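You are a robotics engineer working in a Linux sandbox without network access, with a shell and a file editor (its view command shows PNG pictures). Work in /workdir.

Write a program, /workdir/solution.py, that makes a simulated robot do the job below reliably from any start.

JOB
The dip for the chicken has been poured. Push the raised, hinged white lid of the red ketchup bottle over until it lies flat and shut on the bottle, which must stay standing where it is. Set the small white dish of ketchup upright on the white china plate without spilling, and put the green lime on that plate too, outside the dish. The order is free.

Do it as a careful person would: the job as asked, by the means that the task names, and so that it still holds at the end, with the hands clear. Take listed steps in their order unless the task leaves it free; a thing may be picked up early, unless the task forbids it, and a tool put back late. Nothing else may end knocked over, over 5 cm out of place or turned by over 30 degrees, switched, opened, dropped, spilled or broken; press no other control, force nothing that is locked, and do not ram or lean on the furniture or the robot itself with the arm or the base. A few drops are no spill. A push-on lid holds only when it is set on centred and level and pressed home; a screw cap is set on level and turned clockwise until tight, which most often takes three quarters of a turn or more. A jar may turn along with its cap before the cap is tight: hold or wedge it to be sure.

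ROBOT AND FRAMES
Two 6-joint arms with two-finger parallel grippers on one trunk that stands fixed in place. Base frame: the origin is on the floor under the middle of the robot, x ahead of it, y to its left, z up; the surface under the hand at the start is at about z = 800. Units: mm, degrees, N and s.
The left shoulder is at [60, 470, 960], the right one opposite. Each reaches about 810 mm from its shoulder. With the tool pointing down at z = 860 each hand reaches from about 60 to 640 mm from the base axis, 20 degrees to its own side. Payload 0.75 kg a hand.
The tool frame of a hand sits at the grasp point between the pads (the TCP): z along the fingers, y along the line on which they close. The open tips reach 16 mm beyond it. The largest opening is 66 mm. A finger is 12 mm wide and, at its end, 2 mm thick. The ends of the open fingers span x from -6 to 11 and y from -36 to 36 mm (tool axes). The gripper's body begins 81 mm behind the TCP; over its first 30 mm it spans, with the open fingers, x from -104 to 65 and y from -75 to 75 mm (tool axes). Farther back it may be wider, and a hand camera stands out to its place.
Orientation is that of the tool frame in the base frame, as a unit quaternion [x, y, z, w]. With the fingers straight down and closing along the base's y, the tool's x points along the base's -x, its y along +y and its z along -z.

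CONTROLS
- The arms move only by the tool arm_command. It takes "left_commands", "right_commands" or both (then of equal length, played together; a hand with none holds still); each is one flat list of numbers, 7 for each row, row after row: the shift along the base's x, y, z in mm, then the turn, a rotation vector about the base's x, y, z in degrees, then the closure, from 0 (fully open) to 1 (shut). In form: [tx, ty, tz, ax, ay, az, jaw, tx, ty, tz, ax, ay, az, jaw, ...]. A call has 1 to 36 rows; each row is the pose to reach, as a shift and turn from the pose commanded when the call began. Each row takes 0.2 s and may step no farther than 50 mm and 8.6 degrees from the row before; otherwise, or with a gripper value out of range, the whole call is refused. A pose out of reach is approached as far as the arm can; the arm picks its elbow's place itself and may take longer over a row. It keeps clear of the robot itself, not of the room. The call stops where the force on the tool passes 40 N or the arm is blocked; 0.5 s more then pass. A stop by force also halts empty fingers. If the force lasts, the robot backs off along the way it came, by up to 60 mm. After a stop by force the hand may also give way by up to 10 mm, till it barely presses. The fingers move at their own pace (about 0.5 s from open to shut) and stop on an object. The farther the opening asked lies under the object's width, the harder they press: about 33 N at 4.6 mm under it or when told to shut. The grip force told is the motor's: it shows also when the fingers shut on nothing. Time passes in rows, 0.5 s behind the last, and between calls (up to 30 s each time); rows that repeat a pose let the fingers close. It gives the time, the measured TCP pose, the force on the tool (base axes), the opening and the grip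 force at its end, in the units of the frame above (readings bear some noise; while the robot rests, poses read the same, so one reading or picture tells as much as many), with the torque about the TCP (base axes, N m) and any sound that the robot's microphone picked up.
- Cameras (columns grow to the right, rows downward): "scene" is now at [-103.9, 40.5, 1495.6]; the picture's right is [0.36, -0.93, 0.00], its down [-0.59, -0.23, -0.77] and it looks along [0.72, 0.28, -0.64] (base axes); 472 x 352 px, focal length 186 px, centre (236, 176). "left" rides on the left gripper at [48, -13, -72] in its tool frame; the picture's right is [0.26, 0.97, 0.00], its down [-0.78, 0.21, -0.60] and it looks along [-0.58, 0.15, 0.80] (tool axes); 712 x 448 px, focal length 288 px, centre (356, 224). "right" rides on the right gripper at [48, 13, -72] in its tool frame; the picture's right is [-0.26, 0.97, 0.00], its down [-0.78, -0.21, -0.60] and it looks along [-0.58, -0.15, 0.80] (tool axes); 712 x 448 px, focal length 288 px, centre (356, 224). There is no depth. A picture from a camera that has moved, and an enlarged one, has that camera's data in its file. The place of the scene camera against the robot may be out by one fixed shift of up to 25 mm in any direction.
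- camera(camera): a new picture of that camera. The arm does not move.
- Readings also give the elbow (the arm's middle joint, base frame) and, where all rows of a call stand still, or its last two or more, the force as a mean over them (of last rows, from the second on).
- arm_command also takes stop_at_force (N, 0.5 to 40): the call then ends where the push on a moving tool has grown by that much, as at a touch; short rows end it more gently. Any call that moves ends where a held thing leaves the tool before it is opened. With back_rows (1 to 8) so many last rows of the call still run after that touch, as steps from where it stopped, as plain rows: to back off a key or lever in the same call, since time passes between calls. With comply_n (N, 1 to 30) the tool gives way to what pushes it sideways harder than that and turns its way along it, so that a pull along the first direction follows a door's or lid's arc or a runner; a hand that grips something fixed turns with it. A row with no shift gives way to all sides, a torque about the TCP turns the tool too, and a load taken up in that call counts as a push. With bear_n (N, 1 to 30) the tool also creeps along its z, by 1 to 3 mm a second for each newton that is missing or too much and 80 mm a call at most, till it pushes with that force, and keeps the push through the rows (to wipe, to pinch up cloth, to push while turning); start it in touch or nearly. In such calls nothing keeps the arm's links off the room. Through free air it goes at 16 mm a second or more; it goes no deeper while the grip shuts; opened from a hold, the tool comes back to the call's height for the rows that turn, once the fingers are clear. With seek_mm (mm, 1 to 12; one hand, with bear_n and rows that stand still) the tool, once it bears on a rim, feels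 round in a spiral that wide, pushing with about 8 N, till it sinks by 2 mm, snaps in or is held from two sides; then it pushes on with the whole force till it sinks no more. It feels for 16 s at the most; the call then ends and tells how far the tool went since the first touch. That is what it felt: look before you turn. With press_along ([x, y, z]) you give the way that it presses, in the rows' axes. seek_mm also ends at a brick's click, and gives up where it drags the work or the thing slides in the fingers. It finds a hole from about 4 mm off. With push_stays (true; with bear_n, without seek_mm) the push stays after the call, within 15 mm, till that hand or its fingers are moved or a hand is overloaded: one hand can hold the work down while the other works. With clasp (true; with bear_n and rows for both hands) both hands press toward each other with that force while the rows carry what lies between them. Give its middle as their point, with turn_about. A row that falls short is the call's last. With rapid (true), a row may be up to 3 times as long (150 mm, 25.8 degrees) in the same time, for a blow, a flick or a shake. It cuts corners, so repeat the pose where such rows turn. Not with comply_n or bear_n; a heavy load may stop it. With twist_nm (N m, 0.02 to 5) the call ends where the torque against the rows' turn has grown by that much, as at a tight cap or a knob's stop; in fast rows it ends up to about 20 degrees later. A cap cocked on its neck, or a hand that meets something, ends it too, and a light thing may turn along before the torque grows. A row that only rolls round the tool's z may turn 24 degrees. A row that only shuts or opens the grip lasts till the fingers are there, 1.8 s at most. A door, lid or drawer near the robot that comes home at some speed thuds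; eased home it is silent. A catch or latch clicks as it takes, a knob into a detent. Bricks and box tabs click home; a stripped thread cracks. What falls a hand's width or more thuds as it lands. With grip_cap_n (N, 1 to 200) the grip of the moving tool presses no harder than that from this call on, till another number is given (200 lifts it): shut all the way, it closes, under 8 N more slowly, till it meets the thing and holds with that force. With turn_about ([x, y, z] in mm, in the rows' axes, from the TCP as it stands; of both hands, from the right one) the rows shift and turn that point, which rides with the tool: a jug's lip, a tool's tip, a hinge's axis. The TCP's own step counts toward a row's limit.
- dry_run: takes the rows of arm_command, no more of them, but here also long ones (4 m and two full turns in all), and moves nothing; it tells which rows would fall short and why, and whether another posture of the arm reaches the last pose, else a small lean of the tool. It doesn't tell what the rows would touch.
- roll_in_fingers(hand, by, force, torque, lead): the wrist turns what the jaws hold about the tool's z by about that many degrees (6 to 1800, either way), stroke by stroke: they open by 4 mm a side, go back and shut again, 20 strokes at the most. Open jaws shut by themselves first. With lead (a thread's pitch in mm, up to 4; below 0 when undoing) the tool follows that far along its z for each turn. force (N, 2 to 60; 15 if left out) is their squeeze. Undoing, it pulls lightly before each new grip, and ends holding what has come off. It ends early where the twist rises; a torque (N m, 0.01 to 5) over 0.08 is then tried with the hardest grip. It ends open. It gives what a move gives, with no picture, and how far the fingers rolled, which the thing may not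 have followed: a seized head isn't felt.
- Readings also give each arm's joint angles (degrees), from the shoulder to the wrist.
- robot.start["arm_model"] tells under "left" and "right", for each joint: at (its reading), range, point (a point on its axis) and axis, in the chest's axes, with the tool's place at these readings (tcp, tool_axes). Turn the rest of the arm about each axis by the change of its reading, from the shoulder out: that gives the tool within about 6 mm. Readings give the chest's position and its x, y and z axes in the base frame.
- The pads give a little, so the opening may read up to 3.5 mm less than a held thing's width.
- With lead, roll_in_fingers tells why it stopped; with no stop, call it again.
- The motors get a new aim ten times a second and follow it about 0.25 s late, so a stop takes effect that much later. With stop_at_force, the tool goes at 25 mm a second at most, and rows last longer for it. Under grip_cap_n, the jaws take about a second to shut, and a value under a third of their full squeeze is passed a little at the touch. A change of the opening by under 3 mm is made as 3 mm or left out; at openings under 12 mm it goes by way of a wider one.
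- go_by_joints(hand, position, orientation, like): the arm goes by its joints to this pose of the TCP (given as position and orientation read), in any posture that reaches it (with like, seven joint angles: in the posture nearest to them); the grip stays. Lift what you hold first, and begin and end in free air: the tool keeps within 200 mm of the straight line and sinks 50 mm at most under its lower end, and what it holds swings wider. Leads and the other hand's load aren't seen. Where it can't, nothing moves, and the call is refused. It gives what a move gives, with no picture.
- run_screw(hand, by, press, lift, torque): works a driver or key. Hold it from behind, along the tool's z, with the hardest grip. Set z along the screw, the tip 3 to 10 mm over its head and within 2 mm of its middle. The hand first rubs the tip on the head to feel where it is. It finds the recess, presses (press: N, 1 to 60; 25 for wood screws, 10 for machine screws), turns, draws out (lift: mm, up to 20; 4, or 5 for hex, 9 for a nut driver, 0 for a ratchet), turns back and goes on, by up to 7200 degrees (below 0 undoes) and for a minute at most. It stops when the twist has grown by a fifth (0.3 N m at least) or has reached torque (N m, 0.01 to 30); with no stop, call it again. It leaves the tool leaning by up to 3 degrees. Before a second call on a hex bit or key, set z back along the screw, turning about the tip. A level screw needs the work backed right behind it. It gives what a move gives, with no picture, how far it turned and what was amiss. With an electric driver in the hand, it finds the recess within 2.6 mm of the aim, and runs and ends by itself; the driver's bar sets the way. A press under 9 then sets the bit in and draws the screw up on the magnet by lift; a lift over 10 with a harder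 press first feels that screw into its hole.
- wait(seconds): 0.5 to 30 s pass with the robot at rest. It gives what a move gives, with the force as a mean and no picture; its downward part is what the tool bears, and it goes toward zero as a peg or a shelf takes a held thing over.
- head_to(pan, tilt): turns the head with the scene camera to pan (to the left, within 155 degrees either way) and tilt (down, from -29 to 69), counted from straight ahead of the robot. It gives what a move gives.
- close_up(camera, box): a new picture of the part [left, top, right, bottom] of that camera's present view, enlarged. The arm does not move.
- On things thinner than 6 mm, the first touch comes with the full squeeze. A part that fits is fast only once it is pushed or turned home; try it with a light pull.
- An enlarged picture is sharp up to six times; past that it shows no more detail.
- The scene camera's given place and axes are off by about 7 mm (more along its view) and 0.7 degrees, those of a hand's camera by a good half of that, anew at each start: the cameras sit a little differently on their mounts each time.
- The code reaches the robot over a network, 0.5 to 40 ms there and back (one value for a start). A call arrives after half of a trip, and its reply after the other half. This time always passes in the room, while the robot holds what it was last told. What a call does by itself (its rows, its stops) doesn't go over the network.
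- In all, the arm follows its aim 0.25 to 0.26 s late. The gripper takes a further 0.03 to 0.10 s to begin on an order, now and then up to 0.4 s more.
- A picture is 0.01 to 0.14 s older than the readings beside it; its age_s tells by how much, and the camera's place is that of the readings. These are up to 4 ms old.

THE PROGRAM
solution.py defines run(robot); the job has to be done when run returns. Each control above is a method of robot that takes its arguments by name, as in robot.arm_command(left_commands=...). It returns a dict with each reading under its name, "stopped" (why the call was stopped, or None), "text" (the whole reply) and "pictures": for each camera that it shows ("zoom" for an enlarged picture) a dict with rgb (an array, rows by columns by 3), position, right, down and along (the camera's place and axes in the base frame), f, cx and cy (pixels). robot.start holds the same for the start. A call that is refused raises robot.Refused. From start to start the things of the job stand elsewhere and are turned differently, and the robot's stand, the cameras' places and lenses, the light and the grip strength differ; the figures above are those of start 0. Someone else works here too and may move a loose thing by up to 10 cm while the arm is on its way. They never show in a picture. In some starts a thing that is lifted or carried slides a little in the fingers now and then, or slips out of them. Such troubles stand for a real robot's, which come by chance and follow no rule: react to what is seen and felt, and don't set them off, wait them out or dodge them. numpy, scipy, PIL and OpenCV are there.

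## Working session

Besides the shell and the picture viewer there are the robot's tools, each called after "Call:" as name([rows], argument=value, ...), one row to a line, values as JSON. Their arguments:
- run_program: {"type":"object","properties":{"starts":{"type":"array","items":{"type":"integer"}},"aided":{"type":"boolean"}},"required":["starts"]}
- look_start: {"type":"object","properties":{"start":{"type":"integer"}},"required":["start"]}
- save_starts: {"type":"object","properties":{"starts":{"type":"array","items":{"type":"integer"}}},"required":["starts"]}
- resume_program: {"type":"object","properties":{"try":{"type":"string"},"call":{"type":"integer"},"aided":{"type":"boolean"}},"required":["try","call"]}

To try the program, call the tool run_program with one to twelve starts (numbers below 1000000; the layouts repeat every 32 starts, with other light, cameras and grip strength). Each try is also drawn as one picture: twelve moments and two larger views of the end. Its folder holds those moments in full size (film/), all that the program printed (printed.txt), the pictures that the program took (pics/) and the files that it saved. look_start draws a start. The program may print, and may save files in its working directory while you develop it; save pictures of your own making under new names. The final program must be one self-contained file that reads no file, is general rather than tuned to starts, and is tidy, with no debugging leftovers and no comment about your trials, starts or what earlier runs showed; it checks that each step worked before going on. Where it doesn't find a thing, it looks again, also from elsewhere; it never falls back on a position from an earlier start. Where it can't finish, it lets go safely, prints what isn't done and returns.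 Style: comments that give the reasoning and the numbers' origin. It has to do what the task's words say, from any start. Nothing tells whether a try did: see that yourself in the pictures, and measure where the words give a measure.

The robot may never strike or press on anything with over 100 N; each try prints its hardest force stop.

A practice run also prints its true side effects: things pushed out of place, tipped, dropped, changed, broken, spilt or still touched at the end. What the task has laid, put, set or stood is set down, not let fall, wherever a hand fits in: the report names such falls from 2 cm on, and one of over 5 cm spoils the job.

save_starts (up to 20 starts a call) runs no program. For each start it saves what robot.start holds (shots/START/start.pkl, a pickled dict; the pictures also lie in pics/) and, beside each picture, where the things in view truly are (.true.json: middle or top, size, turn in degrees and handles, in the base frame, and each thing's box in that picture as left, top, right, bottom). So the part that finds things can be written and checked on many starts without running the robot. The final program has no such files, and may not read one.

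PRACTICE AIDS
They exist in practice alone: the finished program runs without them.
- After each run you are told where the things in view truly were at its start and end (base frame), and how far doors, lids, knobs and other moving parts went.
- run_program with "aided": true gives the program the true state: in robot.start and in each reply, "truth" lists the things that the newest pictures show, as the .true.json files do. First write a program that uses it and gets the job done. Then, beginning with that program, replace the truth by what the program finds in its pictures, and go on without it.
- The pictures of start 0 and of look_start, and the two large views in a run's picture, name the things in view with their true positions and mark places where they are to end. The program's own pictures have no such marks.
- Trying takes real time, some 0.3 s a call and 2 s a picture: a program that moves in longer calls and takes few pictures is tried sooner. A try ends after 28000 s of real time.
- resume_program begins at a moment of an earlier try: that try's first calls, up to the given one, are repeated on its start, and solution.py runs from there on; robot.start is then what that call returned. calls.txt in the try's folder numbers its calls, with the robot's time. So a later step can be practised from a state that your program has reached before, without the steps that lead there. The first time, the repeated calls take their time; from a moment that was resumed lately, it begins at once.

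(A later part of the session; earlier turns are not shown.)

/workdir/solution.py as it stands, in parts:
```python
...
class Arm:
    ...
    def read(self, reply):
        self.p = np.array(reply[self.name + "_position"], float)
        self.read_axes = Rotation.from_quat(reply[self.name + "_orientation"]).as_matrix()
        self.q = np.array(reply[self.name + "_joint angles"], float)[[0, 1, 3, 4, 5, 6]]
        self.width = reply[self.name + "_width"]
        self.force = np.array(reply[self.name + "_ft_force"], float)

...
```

Call:
run_program(starts=[112,113,114,115,116,117,118,119,120,121,122,123])

```text
start 112: the program ran to its end; ended at 151 s after 89 calls; force stops 0; side effects: none; picture: runs/027_start112/film.png
truly, at the start (base frame, mm): tomato ketchup bottle flip lid middle [380.0, -96.0, 1014.0], turned to 110.0 degrees (shut 0.0, open 150.0); dip dish middle [261.0, 276.0, 815.0], turned 64.0 degrees; serving plate middle [392.0, 98.0, 812.0], turned -87.0 degrees; lime middle [233.0, 100.0, 823.0], turned 84.0 degrees; tomato ketchup bottle middle [350.0, -96.0, 898.0], turned -90.0 degrees; raw chicken plate middle [535.0, -151.0, 809.0], turned -90.0 degrees
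truly, at the end (base frame, mm): tomato ketchup bottle flip lid middle [350.0, -96.0, 1000.0], turned to -0.0 degrees (shut 0.0, open 150.0); dip dish middle [416.0, 90.0, 821.0], turned 50.0 degrees; serving plate middle [392.0, 98.0, 812.0], turned -87.0 degrees; lime middle [351.0, 107.0, 832.0], turned 172.0 degrees; garlic bulb middle [490.0, 399.0, 826.0], turned -90.0 degrees; skimmer middle [574.0, -355.0, 1054.0], turned 136.0 degrees; onion middle [540.0, 474.0, 839.0], turned -90.0 degrees; left burner knob middle [525.0, -450.0, 858.0], turned to -0.0 degrees (shut 0.0, open 170.0); fried drumstick middle [565.0, -612.0, 936.0], turned -90.0 degrees; fried thigh middle [594.0, -545.0, 943.0], turned -90.0 degrees; long fried chicken piece middle [665.0, -436.0, 1072.0], turned -90.0 degrees; mesh colander middle [609.0, -602.0, 945.0], turned -90.0 degrees; small fried chicken piece middle [642.0, -527.0, 944.0], turned -89.0 degrees; fried drumstick middle [631.0, -603.0, 938.0], turned -90.0 degrees; middle burner knob middle [516.0, -680.0, 858.0], turned to -0.0 degrees (shut 0.0, open 170.0); fried thigh middle [615.0, -661.0, 938.0], turned -90.0 degrees
truly, parts that move: tomato ketchup bottle flip lid turns from 0 (shut) to 150 (open) degrees: 110 at the start, -0 to 110 on the way, -0 at the end; left burner knob turns from 0 (shut) to 170 (open) degrees: -0 at the start, -0 to -0 on the way, -0 at the end; middle burner knob turns from 0 (shut) to 170 (open) degrees: -0 at the start, -0 to -0 on the way, -0 at the end

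start 113: the program ran to its end; ended at 145 s after 82 calls; force stops 0; side effects: none; picture: runs/027_start113/film.png
truly, at the start (base frame, mm): tomato ketchup bottle flip lid middle [481.0, -98.0, 1014.0], turned to 110.0 degrees (shut 0.0, open 150.0); dip dish middle [507.0, 290.0, 815.0], turned -168.0 degrees; serving plate middle [480.0, 82.0, 812.0], turned -90.0 degrees; lime middle [333.0, 229.0, 823.0], turned -90.0 degrees; tomato ketchup bottle middle [450.0, -98.0, 898.0], turned -90.0 degrees
truly, at the end (base frame, mm): tomato ketchup bottle flip lid middle [450.0, -98.0, 1000.0], turned to -0.0 degrees (shut 0.0, open 150.0); dip dish middle [507.0, 77.0, 821.0], turned -170.0 degrees; serving plate middle [480.0, 82.0, 812.0], turned -90.0 degrees; lime middle [437.0, 88.0, 836.0], turned -10.0 degrees; garlic bulb middle [590.0, 397.0, 826.0], turned -90.0 degrees; onion middle [640.0, 472.0, 839.0], turned -90.0 degrees; skimmer middle [674.0, -355.0, 1054.0], turned 136.0 degrees
truly, parts that move: tomato ketchup bottle flip lid turns from 0 (shut) to 150 (open) degrees: 110 at the start, -0 to 110 on the way, -0 at the end; top left unit drawer slides from 0 (shut) to 595 (open) mm: 0 at the start, 0 to 0 on the way, 0 at the end; left burner knob turns from 0 (shut) to 170 (open) degrees: -0 at the start, -0 to -0 on the way, -0 at the end; second left unit drawer slides from 0 (shut) to 595 (open) mm: 0 at the start, 0 to 0 on the way, 0 at the end; third left unit drawer slides from 0 (shut) to 595 (open) mm: 0 at the start, 0 to 0 on the way, 0 at the end

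start 114: the program ran to its end; ended at 143 s after 84 calls; force stops 0; side effects: none; picture: runs/027_start114/film.png
truly, at the start (base frame, mm): tomato ketchup bottle flip lid middle [481.0, -50.0, 1014.0], turned to 110.0 degrees (shut 0.0, open 150.0); dip dish middle [535.0, 345.0, 815.0], turned -118.0 degrees; serving plate middle [480.0, 130.0, 812.0], turned -90.0 degrees; lime middle [342.0, 292.0, 823.0], turned -89.0 degrees; tomato ketchup bottle middle [450.0, -50.0, 898.0], turned -90.0 degrees; fried drumstick middle [665.0, -562.0, 936.0], turned -90.0 degrees; skimmer middle [674.0, -305.0, 1054.0], turned 136.0 degrees; left burner knob middle [625.0, -400.0, 858.0], turned to -0.0 degrees (shut 0.0, open 170.0)
truly, at the end (base frame, mm): tomato ketchup bottle flip lid middle [449.0, -50.0, 1000.0], turned to -0.0 degrees (shut 0.0, open 150.0); dip dish middle [508.0, 119.0, 822.0], turned -116.0 degrees; serving plate middle [480.0, 130.0, 812.0], turned -90.0 degrees; lime middle [440.0, 143.0, 835.0], turned -23.0 degrees; garlic bulb middle [590.0, 445.0, 826.0], turned -90.0 degrees; fried drumstick middle [665.0, -562.0, 936.0], turned -90.0 degrees; skimmer middle [674.0, -305.0, 1054.0], turned 136.0 degrees
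truly, parts that move: tomato ketchup bottle flip lid turns from 0 (shut) to 150 (open) degrees: 110 at the start, -0 to 110 on the way, -0 at the end; left burner knob turns from 0 (shut) to 170 (open) degrees: -0 at the start, -0 to -0 on the way, -0 at the end; top left unit drawer slides from 0 (shut) to 595 (open) mm: 0 at the start, 0 to 0 on the way, 0 at the end; second left unit drawer slides from 0 (shut) to 595 (open) mm: 0 at the start, 0 to 0 on the way, 0 at the end; third left unit drawer slides from 0 (shut) to 595 (open) mm: 0 at the start, 0 to 0 on the way, 0 at the end

start 115: the program ran to its end; ended at 138 s after 82 calls; force stops 0; side effects: none; picture: runs/027_start115/film.png
truly, at the start (base frame, mm): tomato ketchup bottle flip lid middle [481.0, -121.0, 1014.0], turned to 110.0 degrees (shut 0.0, open 150.0); dip dish middle [392.0, 326.0, 815.0], turned -142.0 degrees; serving plate middle [441.0, 45.0, 812.0], turned 93.0 degrees; lime middle [413.0, 214.0, 823.0], turned 137.0 degrees; tomato ketchup bottle middle [450.0, -121.0, 898.0], turned -90.0 degrees; fried drumstick middle [665.0, -612.0, 936.0], turned -90.0 degrees; middle burner knob middle [617.0, -680.0, 858.0], turned to -0.0 degrees (shut 0.0, open 170.0)
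truly, at the end (base frame, mm): tomato ketchup bottle flip lid middle [450.0, -121.0, 1000.0], turned to -0.0 degrees (shut 0.0, open 150.0); dip dish middle [467.0, 48.0, 821.0], turned 139.0 degrees; serving plate middle [441.0, 45.0, 812.0], turned 93.0 degrees; lime middle [400.0, 37.0, 832.0], turned -162.0 degrees; garlic bulb middle [590.0, 374.0, 826.0], turned -90.0 degrees; onion middle [640.0, 449.0, 839.0], turned -90.0 degrees; fried drumstick middle [665.0, -612.0, 936.0], turned -90.0 degrees; middle burner knob middle [617.0, -680.0, 858.0], turned to -0.0 degrees (shut 0.0, open 170.0)
truly, parts that move: tomato ketchup bottle flip lid turns from 0 (shut) to 150 (open) degrees: 110 at the start, -0 to 110 on the way, -0 at the end; middle burner knob turns from 0 (shut) to 170 (open) degrees: -0 at the start, -0 to -0 on the way, -0 at the end; top left unit drawer slides from 0 (shut) to 595 (open) mm: 0 at the start, 0 to 0 on the way, 0 at the end; left burner knob turns from 0 (shut) to 170 (open) degrees: -0 at the start, -0 to -0 on the way, -0 at the end; second left unit drawer slides from 0 (shut) to 595 (open) mm: 0 at the start, 0 to 0 on the way, 0 at the end

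start 116: the program ran to its end; ended at 156 s after 88 calls; force stops 0; side effects: none; picture: runs/027_start116/film.png
truly, at the start (base frame, mm): tomato ketchup bottle flip lid middle [380.0, -97.0, 1014.0], turned to 110.0 degrees (shut 0.0, open 150.0); dip dish middle [345.0, 289.0, 815.0], turned 17.0 degrees; serving plate middle [380.0, 83.0, 812.0], turned -90.0 degrees; lime middle [234.0, 150.0, 823.0], turned -99.0 degrees; tomato ketchup bottle middle [350.0, -97.0, 898.0], turned -90.0 degrees; garlic bulb middle [490.0, 398.0, 826.0], turned -90.0 degrees; raw chicken plate middle [535.0, -152.0, 809.0], turned -90.0 degrees
truly, at the end (base frame, mm): tomato ketchup bottle flip lid middle [349.0, -97.0, 1000.0], turned to -0.0 degrees (shut 0.0, open 150.0); dip dish middle [407.0, 79.0, 821.0], turned 12.0 degrees; serving plate middle [380.0, 83.0, 812.0], turned -90.0 degrees; lime middle [336.0, 88.0, 837.0], turned 0.0 degrees; garlic bulb middle [490.0, 398.0, 826.0], turned -90.0 degrees; skimmer middle [574.0, -355.0, 1054.0], turned 136.0 degrees; onion middle [540.0, 473.0, 839.0], turned -90.0 degrees; left burner knob middle [525.0, -450.0, 858.0], turned to -0.0 degrees (shut 0.0, open 170.0); fried drumstick middle [565.0, -612.0, 936.0], turned -90.0 degrees; fried thigh middle [594.0, -545.0, 943.0], turned -90.0 degrees; long fried chicken piece middle [665.0, -436.0, 1072.0], turned -90.0 degrees; mesh colander middle [609.0, -602.0, 945.0], turned -90.0 degrees; small fried chicken piece middle [642.0, -527.0, 944.0], turned -89.0 degrees; fried drumstick middle [631.0, -603.0, 938.0], turned -90.0 degrees; middle burner knob middle [516.0, -680.0, 858.0], turned to -0.0 degrees (shut 0.0, open 170.0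); fried thigh middle [615.0, -661.0, 938.0], turned -90.0 degrees
truly, parts that move: tomato ketchup bottle flip lid turns from 0 (shut) to 150 (open) degrees: 110 at the start, -0 to 110 on the way, -0 at the end; left burner knob turns from 0 (shut) to 170 (open) degrees: -0 at the start, -0 to -0 on the way, -0 at the end; middle burner knob turns from 0 (shut) to 170 (open) degrees: -0 at the start, -0 to -0 on the way, -0 at the end

start 117: the program ran to its end; ended at 149 s after 81 calls; force stops 0; side effects: none; picture: runs/027_start117/film.png
truly, at the start (base frame, mm): tomato ketchup bottle flip lid middle [381.0, 3.0, 1014.0], turned to 110.0 degrees (shut 0.0, open 150.0); dip dish middle [439.0, 352.0, 815.0], turned 106.0 degrees; serving plate middle [389.0, 171.0, 812.0], turned 90.0 degrees; lime middle [249.0, 365.0, 823.0], turned -57.0 degrees; tomato ketchup bottle middle [350.0, 3.0, 898.0], turned -90.0 degrees; skimmer middle [574.0, -305.0, 1054.0], turned 136.0 degrees; fried drumstick middle [565.0, -562.0, 936.0], turned -90.0 degrees; fried thigh middle [594.0, -495.0, 943.0], turned -90.0 degrees; left burner knob middle [525.0, -400.0, 858.0], turned to -0.0 degrees (shut 0.0, open 170.0); long fried chicken piece middle [665.0, -386.0, 1072.0], turned -90.0 degrees; mesh colander middle [609.0, -552.0, 945.0], turned -90.0 degrees; small fried chicken piece middle [642.0, -477.0, 944.0], turned -89.0 degrees; middle burner knob middle [517.0, -630.0, 858.0], turned to -0.0 degrees (shut 0.0, open 170.0); fried drumstick middle [631.0, -553.0, 938.0], turned -90.0 degrees; fried thigh middle [615.0, -611.0, 938.0], turned -90.0 degrees; small fried chicken piece middle [665.0, -523.0, 935.0], turned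 -90.0 degrees
truly, at the end (base frame, mm): tomato ketchup bottle flip lid middle [350.0, 3.0, 1000.0], turned to -0.0 degrees (shut 0.0, open 150.0); dip dish middle [413.0, 166.0, 821.0], turned -177.0 degrees; serving plate middle [389.0, 171.0, 812.0], turned 90.0 degrees; lime middle [344.0, 181.0, 839.0], turned -11.0 degrees; skimmer middle [574.0, -305.0, 1054.0], turned 136.0 degrees; garlic bulb middle [490.0, 498.0, 826.0], turned -90.0 degrees; fried drumstick middle [565.0, -562.0, 936.0], turned -90.0 degrees; fried thigh middle [594.0, -495.0, 943.0], turned -90.0 degrees; left burner knob middle [525.0, -400.0, 858.0], turned to -0.0 degrees (shut 0.0, open 170.0); long fried chicken piece middle [665.0, -386.0, 1072.0], turned -90.0 degrees; mesh colander middle [609.0, -552.0, 945.0], turned -90.0 degrees; onion middle [540.0, 573.0, 839.0], turned -90.0 degrees; small fried chicken piece middle [642.0, -477.0, 944.0], turned -89.0 degrees; fried drumstick middle [631.0, -553.0, 938.0], turned -90.0 degrees; middle burner knob middle [517.0, -630.0, 858.0], turned to -0.0 degrees (shut 0.0, open 170.0); fried thigh middle [615.0, -611.0, 938.0], turned -90.0 degrees
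truly, parts that move: tomato ketchup bottle flip lid turns from 0 (shut) to 150 (open) degrees: 110 at the start, -0 to 110 on the way, -0 at the end; left burner knob turns from 0 (shut) to 170 (open) degrees: -0 at the start, -0 to -0 on the way, -0 at the end; middle burner knob turns from 0 (shut) to 170 (open) degrees: -0 at the start, -0 to -0 on the way, -0 at the end; red pressure pin slides from 0 (shut) to 7 (open) mm: -0 at the start, -0 to -0 on the way, -0 at the end

start 118: the program ran to its end; ended at 133 s after 82 calls; force stops 0; side effects: none; picture: runs/027_start118/film.png
truly, at the start (base frame, mm): tomato ketchup bottle flip lid middle [481.0, -58.0, 1014.0], turned to 110.0 degrees (shut 0.0, open 150.0); dip dish middle [479.0, 375.0, 815.0], turned 17.0 degrees; serving plate middle [486.0, 158.0, 812.0], turned -89.0 degrees; lime middle [335.0, 267.0, 823.0], turned 20.0 degrees; tomato ketchup bottle middle [450.0, -58.0, 898.0], turned -90.0 degrees; skimmer middle [674.0, -355.0, 1054.0], turned 136.0 degrees; left burner knob middle [625.0, -450.0, 858.0], turned to -0.0 degrees (shut 0.0, open 170.0); fried drumstick middle [665.0, -612.0, 936.0], turned -90.0 degrees
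truly, at the end (base frame, mm): tomato ketchup bottle flip lid middle [450.0, -58.0, 1000.0], turned to -0.0 degrees (shut 0.0, open 150.0); dip dish middle [512.0, 157.0, 821.0], turned 15.0 degrees; serving plate middle [486.0, 158.0, 812.0], turned -89.0 degrees; lime middle [441.0, 160.0, 838.0], turned 2.0 degrees; garlic bulb middle [590.0, 437.0, 826.0], turned -90.0 degrees; skimmer middle [674.0, -355.0, 1054.0], turned 136.0 degrees; left burner knob middle [625.0, -450.0, 858.0], turned to -0.0 degrees (shut 0.0, open 170.0)
truly, parts that move: tomato ketchup bottle flip lid turns from 0 (shut) to 150 (open) degrees: 110 at the start, -0 to 110 on the way, -0 at the end; left burner knob turns from 0 (shut) to 170 (open) degrees: -0 at the start, -0 to -0 on the way, -0 at the end; top left unit drawer slides from 0 (shut) to 595 (open) mm: 0 at the start, 0 to 0 on the way, 0 at the end; second left unit drawer slides from 0 (shut) to 595 (open) mm: 0 at the start, 0 to 0 on the way, 0 at the end

start 119: the program ran to its end; ended at 130 s after 81 calls; force stops 0; side effects: none; picture: runs/027_start119/film.png
truly, at the start (base frame, mm): tomato ketchup bottle flip lid middle [431.0, -53.0, 1014.0], turned to 110.0 degrees (shut 0.0, open 150.0); dip dish middle [346.0, 368.0, 815.0], turned 13.0 degrees; serving plate middle [430.0, 127.0, 812.0], turned -90.0 degrees; lime middle [269.0, 135.0, 823.0], turned 155.0 degrees; fried drumstick middle [615.0, -562.0, 936.0], turned -90.0 degrees; middle burner knob middle [567.0, -630.0, 858.0], turned to -0.0 degrees (shut 0.0, open 170.0); fried thigh middle [665.0, -611.0, 938.0], turned -90.0 degrees; mesh colander middle [659.0, -552.0, 945.0], turned -90.0 degrees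; right burner knob middle [561.0, -793.0, 858.0], turned to -0.0 degrees (shut 0.0, open 170.0); fried thigh middle [644.0, -495.0, 943.0], turned -90.0 degrees; tomato ketchup bottle middle [400.0, -53.0, 898.0], turned -90.0 degrees; fried drumstick middle [681.0, -553.0, 938.0], turned -90.0 degrees; small fried chicken piece middle [692.0, -477.0, 944.0], turned -89.0 degrees; small fried chicken piece middle [715.0, -523.0, 935.0], turned -90.0 degrees; pan support middle [682.0, -839.0, 912.0], turned -94.0 degrees; left burner knob middle [575.0, -400.0, 858.0], turned to -0.0 degrees (shut 0.0, open 170.0)
truly, at the end (base frame, mm): tomato ketchup bottle flip lid middle [400.0, -53.0, 1000.0], turned to -0.0 degrees (shut 0.0, open 150.0); dip dish middle [454.0, 122.0, 821.0], turned -48.0 degrees; serving plate middle [430.0, 127.0, 812.0], turned -90.0 degrees; lime middle [386.0, 133.0, 835.0], turned 178.0 degrees; fried drumstick middle [615.0, -562.0, 936.0], turned -90.0 degrees; middle burner knob middle [567.0, -630.0, 858.0], turned to -0.0 degrees (shut 0.0, open 170.0); fried thigh middle [665.0, -611.0, 938.0], turned -90.0 degrees; mesh colander middle [659.0, -552.0, 945.0], turned -90.0 degrees; right burner knob middle [561.0, -793.0, 858.0], turned to -0.0 degrees (shut 0.0, open 170.0); fried thigh middle [644.0, -495.0, 943.0], turned -90.0 degrees; garlic bulb middle [540.0, 442.0, 826.0], turned -90.0 degrees; fried drumstick middle [681.0, -553.0, 938.0], turned -90.0 degrees; small fried chicken piece middle [692.0, -477.0, 944.0], turned -89.0 degrees; onion middle [590.0, 517.0, 839.0], turned -90.0 degrees; small fried chicken piece middle [715.0, -523.0, 935.0], turned -90.0 degrees; pan support middle [682.0, -839.0, 912.0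], turned -94.0 degrees
truly, parts that move: tomato ketchup bottle flip lid turns from 0 (shut) to 150 (open) degrees: 110 at the start, -0 to 110 on the way, -0 at the end; middle burner knob turns from 0 (shut) to 170 (open) degrees: -0 at the start, -0 to -0 on the way, -0 at the end; right burner knob turns from 0 (shut) to 170 (open) degrees: -0 at the start, -0 to -0 on the way, -0 at the end; left burner knob turns from 0 (shut) to 170 (open) degrees: -0 at the start, -0 to -0 on the way, -0 at the end; top left unit drawer slides from 0 (shut) to 595 (open) mm: 0 at the start, 0 to 0 on the way, 0 at the end; second left unit drawer slides from 0 (shut) to 595 (open) mm: 0 at the start, 0 to 0 on the way, 0 at the end

start 120: the program ran to its end; ended at 156 s after 94 calls; force stops 0; side effects: none; picture: runs/027_start120/film.png
truly, at the start (base frame, mm): tomato ketchup bottle flip lid middle [381.0, 44.0, 1014.0], turned to 110.0 degrees (shut 0.0, open 150.0); dip dish middle [399.0, 426.0, 815.0], turned 175.0 degrees; serving plate middle [300.0, 230.0, 812.0], turned -34.0 degrees; lime middle [242.0, 463.0, 823.0], turned 111.0 degrees; fried drumstick middle [565.0, -512.0, 936.0], turned -90.0 degrees; fried thigh middle [594.0, -445.0, 943.0], turned -90.0 degrees; skimmer middle [574.0, -255.0, 1054.0], turned 136.0 degrees; mesh colander middle [609.0, -502.0, 945.0], turned -90.0 degrees; middle burner knob middle [517.0, -580.0, 858.0], turned to -0.0 degrees (shut 0.0, open 170.0); left burner knob middle [525.0, -350.0, 858.0], turned to -0.0 degrees (shut 0.0, open 170.0); fried thigh middle [615.0, -561.0, 938.0], turned -90.0 degrees; fried drumstick middle [631.0, -503.0, 938.0], turned -90.0 degrees;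 long fried chicken piece middle [665.0, -336.0, 1072.0], turned -90.0 degrees; small fried chicken piece middle [642.0, -427.0, 944.0], turned -89.0 degrees; small fried chicken piece middle [665.0, -473.0, 935.0], turned -90.0 degrees; tomato ketchup bottle middle [350.0, 44.0, 898.0], turned -90.0 degrees
truly, at the end (base frame, mm): tomato ketchup bottle flip lid middle [350.0, 44.0, 1000.0], turned to -0.0 degrees (shut 0.0, open 150.0); dip dish middle [326.0, 233.0, 821.0], turned 169.0 degrees; serving plate middle [300.0, 230.0, 812.0], turned -34.0 degrees; lime middle [259.0, 225.0, 832.0], turned -165.0 degrees; fried drumstick middle [565.0, -512.0, 936.0], turned -90.0 degrees; fried thigh middle [594.0, -445.0, 943.0], turned -90.0 degrees; garlic bulb middle [490.0, 539.0, 826.0], turned -90.0 degrees; skimmer middle [574.0, -255.0, 1054.0], turned 136.0 degrees; mesh colander middle [609.0, -502.0, 945.0], turned -90.0 degrees; middle burner knob middle [517.0, -580.0, 858.0], turned to -0.0 degrees (shut 0.0, open 170.0); fried thigh middle [615.0, -561.0, 938.0], turned -90.0 degrees; left burner knob middle [525.0, -350.0, 858.0], turned to -0.0 degrees (shut 0.0, open 170.0); long fried chicken piece middle [665.0, -336.0, 1072.0], turned -90.0 degrees; fried drumstick middle [631.0, -503.0, 938.0], turned -90.0 degrees; small fried chicken piece middle [642.0, -427.0, 944.0], turned -89.0 degrees; tomato ketchup bottle middle [350.0, 44.0, 898.0], turned -90.0 degrees
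truly, parts that move: tomato ketchup bottle flip lid turns from 0 (shut) to 150 (open) degrees: 110 at the start, -0 to 110 on the way, -0 at the end; middle burner knob turns from 0 (shut) to 170 (open) degrees: -0 at the start, -0 to -0 on the way, -0 at the end; left burner knob turns from 0 (shut) to 170 (open) degrees: -0 at the start, -0 to -0 on the way, -0 at the end
serve: the arm was stopped: stopped in row 8 (left hand): the held thing left the tool; the commanded pose is now the measured one
serve: the dish has slipped out of the fingers

start 121: the program ran to its end; ended at 134 s after 79 calls; force stops 0; side effects: none; picture: runs/027_start121/film.png
truly, at the start (base frame, mm): tomato ketchup bottle flip lid middle [431.0, 59.0, 1014.0], turned to 110.0 degrees (shut 0.0, open 150.0); dip dish middle [434.0, 435.0, 815.0], turned 1.0 degrees; serving plate middle [430.0, 239.0, 812.0], turned -90.0 degrees; lime middle [277.0, 438.0, 823.0], turned 40.0 degrees; fried drumstick middle [615.0, -512.0, 936.0], turned -90.0 degrees; fried thigh middle [644.0, -445.0, 943.0], turned -90.0 degrees; skimmer middle [624.0, -255.0, 1054.0], turned 136.0 degrees; garlic bulb middle [540.0, 554.0, 826.0], turned -90.0 degrees; middle burner knob middle [567.0, -580.0, 858.0], turned to -0.0 degrees (shut 0.0, open 170.0); mesh colander middle [659.0, -502.0, 945.0], turned -90.0 degrees; left burner knob middle [575.0, -350.0, 858.0], turned to -0.0 degrees (shut 0.0, open 170.0); fried thigh middle [665.0, -561.0, 938.0], turned -90.0 degrees; tomato ketchup bottle middle [400.0, 59.0, 898.0], turned -90.0 degrees; fried drumstick middle [681.0, -503.0, 938.0], turned -90.0 degrees; long fried chicken piece middle [715.0, -336.0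, 1072.0], turned -90.0 degrees; small fried chicken piece middle [692.0, -427.0, 944.0], turned -89.0 degrees
truly, at the end (base frame, mm): tomato ketchup bottle flip lid middle [400.0, 59.0, 1000.0], turned to -0.0 degrees (shut 0.0, open 150.0); dip dish middle [459.0, 235.0, 822.0], turned -1.0 degrees; serving plate middle [430.0, 239.0, 812.0], turned -90.0 degrees; lime middle [388.0, 242.0, 835.0], turned -1.0 degrees; fried drumstick middle [615.0, -512.0, 936.0], turned -90.0 degrees; garlic bulb middle [540.0, 554.0, 826.0], turned -90.0 degrees; fried thigh middle [644.0, -445.0, 943.0], turned -90.0 degrees; tomato ketchup bottle middle [400.0, 59.0, 898.0], turned -90.0 degrees; skimmer middle [624.0, -255.0, 1054.0], turned 136.0 degrees; middle burner knob middle [567.0, -580.0, 858.0], turned to -0.0 degrees (shut 0.0, open 170.0); mesh colander middle [659.0, -502.0, 945.0], turned -90.0 degrees; left burner knob middle [575.0, -350.0, 858.0], turned to -0.0 degrees (shut 0.0, open 170.0); fried thigh middle [665.0, -561.0, 938.0], turned -90.0 degrees; fried drumstick middle [681.0, -503.0, 938.0], turned -90.0 degrees; long fried chicken piece middle [715.0, -336.0, 1072.0], turned -90.0 degrees; small fried chicken piece middle [692.0, -427.0, 944.0], turned -89.0 degrees
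truly, parts that move: tomato ketchup bottle flip lid turns from 0 (shut) to 150 (open) degrees: 110 at the start, -0 to 110 on the way, -0 at the end; middle burner knob turns from 0 (shut) to 170 (open) degrees: -0 at the start, -0 to -0 on the way, -0 at the end; left burner knob turns from 0 (shut) to 170 (open) degrees: -0 at the start, -0 to -0 on the way, -0 at the end; top left unit drawer slides from 0 (shut) to 595 (open) mm: 0 at the start, 0 to 0 on the way, 0 at the end; second left unit drawer slides from 0 (shut) to 595 (open) mm: 0 at the start, 0 to 0 on the way, 0 at the end

start 122: the program ran to its end; ended at 133 s after 85 calls; force stops 0; side effects: none; picture: runs/027_start122/film.png
truly, at the start (base frame, mm): tomato ketchup bottle flip lid middle [481.0, -25.0, 1014.0], turned to 110.0 degrees (shut 0.0, open 150.0); dip dish middle [440.0, 394.0, 815.0], turned -180.0 degrees; serving plate middle [480.0, 155.0, 812.0], turned -90.0 degrees; lime middle [320.0, 305.0, 823.0], turned 1.0 degrees; tomato ketchup bottle middle [450.0, -25.0, 898.0], turned -90.0 degrees; fried drumstick middle [665.0, -562.0, 936.0], turned -90.0 degrees; skimmer middle [674.0, -305.0, 1054.0], turned 136.0 degrees; left burner knob middle [625.0, -400.0, 858.0], turned to -0.0 degrees (shut 0.0, open 170.0); fried thigh middle [694.0, -495.0, 943.0], turned -90.0 degrees
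truly, at the end (base frame, mm): tomato ketchup bottle flip lid middle [450.0, -25.0, 1000.0], turned to -0.0 degrees (shut 0.0, open 150.0); dip dish middle [504.0, 148.0, 821.0], turned 108.0 degrees; serving plate middle [480.0, 155.0, 812.0], turned -90.0 degrees; lime middle [435.0, 167.0, 839.0], turned -13.0 degrees; garlic bulb middle [590.0, 470.0, 826.0], turned -90.0 degrees; fried drumstick middle [665.0, -562.0, 936.0], turned -90.0 degrees; skimmer middle [674.0, -305.0, 1054.0], turned 136.0 degrees
truly, parts that move: tomato ketchup bottle flip lid turns from 0 (shut) to 150 (open) degrees: 110 at the start, -0 to 110 on the way, -0 at the end; left burner knob turns from 0 (shut) to 170 (open) degrees: -0 at the start, -0 to -0 on the way, -0 at the end; top left unit drawer slides from 0 (shut) to 595 (open) mm: 0 at the start, 0 to 0 on the way, 0 at the end; red pressure pin slides from 0 (shut) to 7 (open) mm: -0 at the start, -0 to -0 on the way, -0 at the end; second left unit drawer slides from 0 (shut) to 595 (open) mm: 0 at the start, 0 to 0 on the way, 0 at the end

start 123: the program ran to its end; ended at 138 s after 84 calls; force stops 0; side effects: none; picture: runs/027_start123/film.png
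truly, at the start (base frame, mm): tomato ketchup bottle flip lid middle [481.0, -82.0, 1014.0], turned to 110.0 degrees (shut 0.0, open 150.0); dip dish middle [533.0, 314.0, 815.0], turned -139.0 degrees; serving plate middle [475.0, 104.0, 812.0], turned 93.0 degrees; lime middle [324.0, 197.0, 823.0], turned 171.0 degrees; tomato ketchup bottle middle [450.0, -82.0, 898.0], turned -90.0 degrees
truly, at the end (base frame, mm): tomato ketchup bottle flip lid middle [450.0, -82.0, 1000.0], turned to -0.0 degrees (shut 0.0, open 150.0); dip dish middle [502.0, 97.0, 821.0], turned 167.0 degrees; serving plate middle [475.0, 104.0, 812.0], turned 93.0 degrees; lime middle [434.0, 111.0, 834.0], turned 175.0 degrees; garlic bulb middle [590.0, 413.0, 826.0], turned -90.0 degrees; onion middle [640.0, 488.0, 839.0], turned -90.0 degrees
truly, parts that move: tomato ketchup bottle flip lid turns from 0 (shut) to 150 (open) degrees: 110 at the start, -0 to 110 on the way, -0 at the end; top left unit drawer slides from 0 (shut) to 595 (open) mm: 0 at the start, 0 to 0 on the way, 0 at the end; red pressure pin slides from 0 (shut) to 7 (open) mm: -0 at the start, -0 to -0 on the way, -0 at the end; left burner knob turns from 0 (shut) to 170 (open) degrees: -0 at the start, -0 to -0 on the way, -0 at the end; second left unit drawer slides from 0 (shut) to 595 (open) mm: 0 at the start, 0 to 0 on the way, 0 at the end
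```

View /workdir/runs/027_start120/film.png

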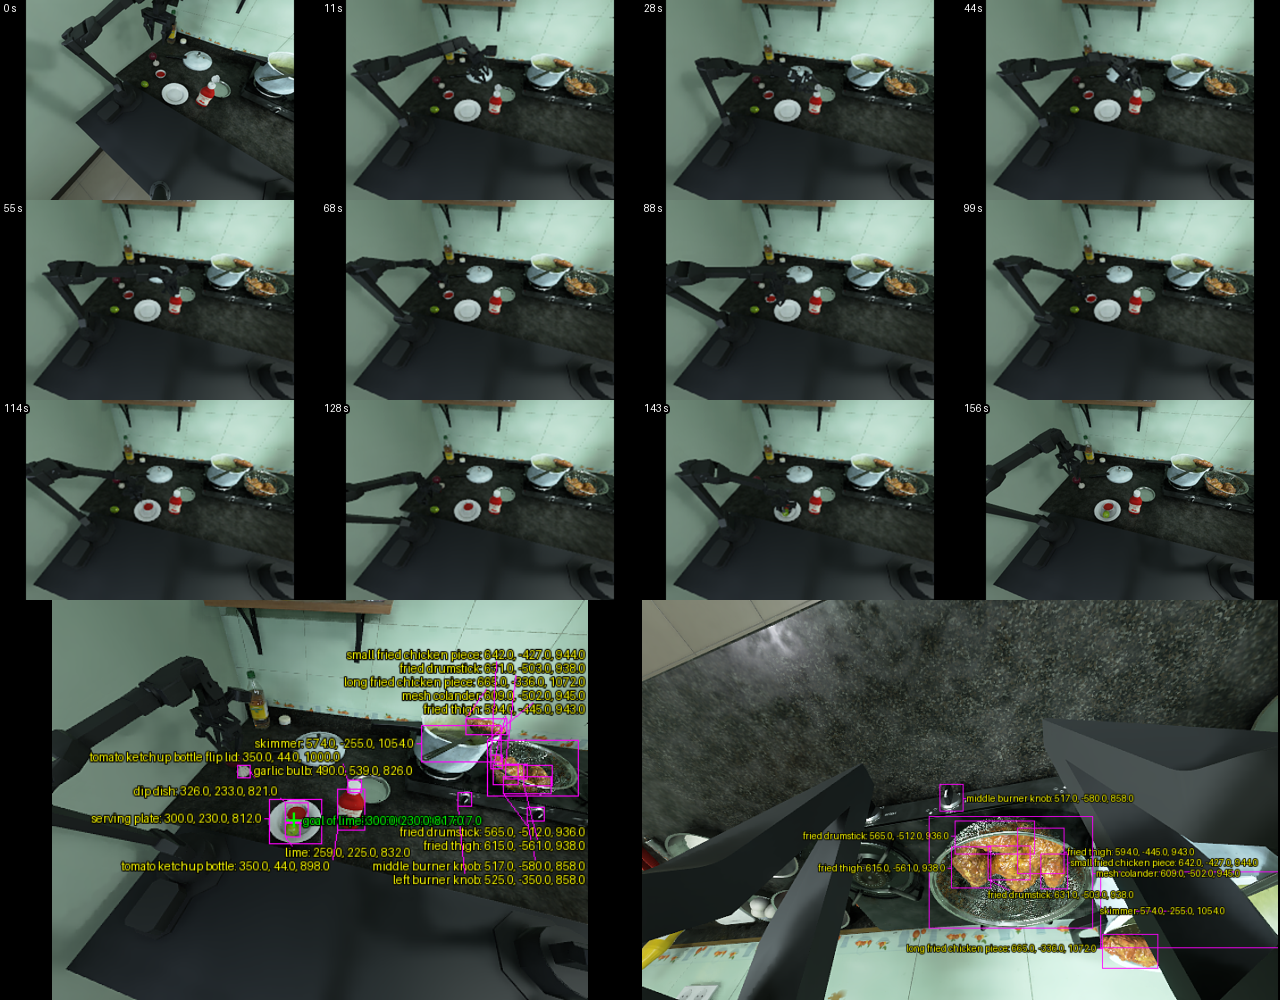

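```bash
cd /workdir; ls runs/027_start120 runs/027_start120/pics | tr '\n' ' ' | cut -c1-900; python - <<'EOF'
import glob,numpy as np
from PIL import Image
ims=[]
for d in sorted(glob.glob('/workdir/runs/027_*')):
    f=sorted(glob.glob(d+'/pics/*left*.png'))[-1]
    ims.append(np.array(Image.open(f).convert('RGB').resize((356,224))))
Image.fromarray(np.vstack([np.hstack(ims[i:i+4]) for i in range(0,12,4)])).save('/tmp/m.png')
EOF
```

```text
runs/027_start120: calls.txt film film.png pics printed.txt solution.py  runs/027_start120/pics: 000_left.json 000_left.png 000_right.json 000_right.png 000_scene.json 000_scene.png 004_scene.json 004_scene.png 006_left.json 006_left.png 008_left.json 008_left.png 009_zoom.json 009_zoom.png 010_left.json 010_left.png 013_left.json 013_left.png 018_left.json 018_left.png 022_left.json 022_left.png 030_left.json 030_left.png 032_left.json 032_left.png 037_left.json 037_left.png 042_left.json 042_left.png 045_left.json 045_left.png 047_left.json 047_left.png 049_left.json 049_left.png 054_left.json 054_left.png 062_left.json 062_left.png 065_left.json 065_left.png 067_left.json 067_left.png 069_left.json 069_left.png 074_left.json 074_left.png 078_left.json 078_left.png 080_left.json 080_left.png 087_left.json 087_left.png 089_left.json 089_left.png 092_left.json 092_left.png 096_left.json 
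```

View /tmp/m.png

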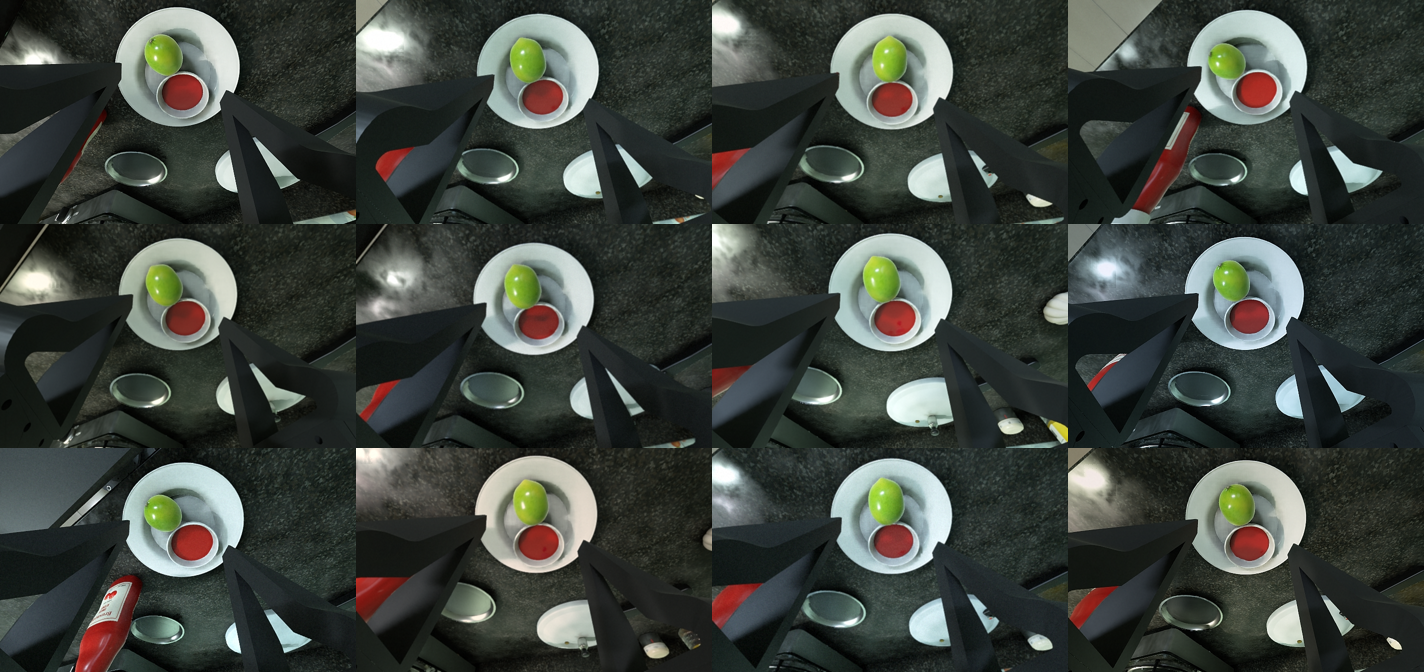

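```bash
cd /workdir && md5sum solution.py dev/final_v1.py && wc -l solution.py && grep -nE "open\(|pickle|truth|imwrite|imread|\.save\(|np\.load" solution.py; python3 -c "import ast;ast.parse(open('solution.py').read());print('parses')"
```

```text
130ec745e3d6e2288225135f072a6195  solution.py
130ec745e3d6e2288225135f072a6195  dev/final_v1.py
1241 solution.py
parses
```

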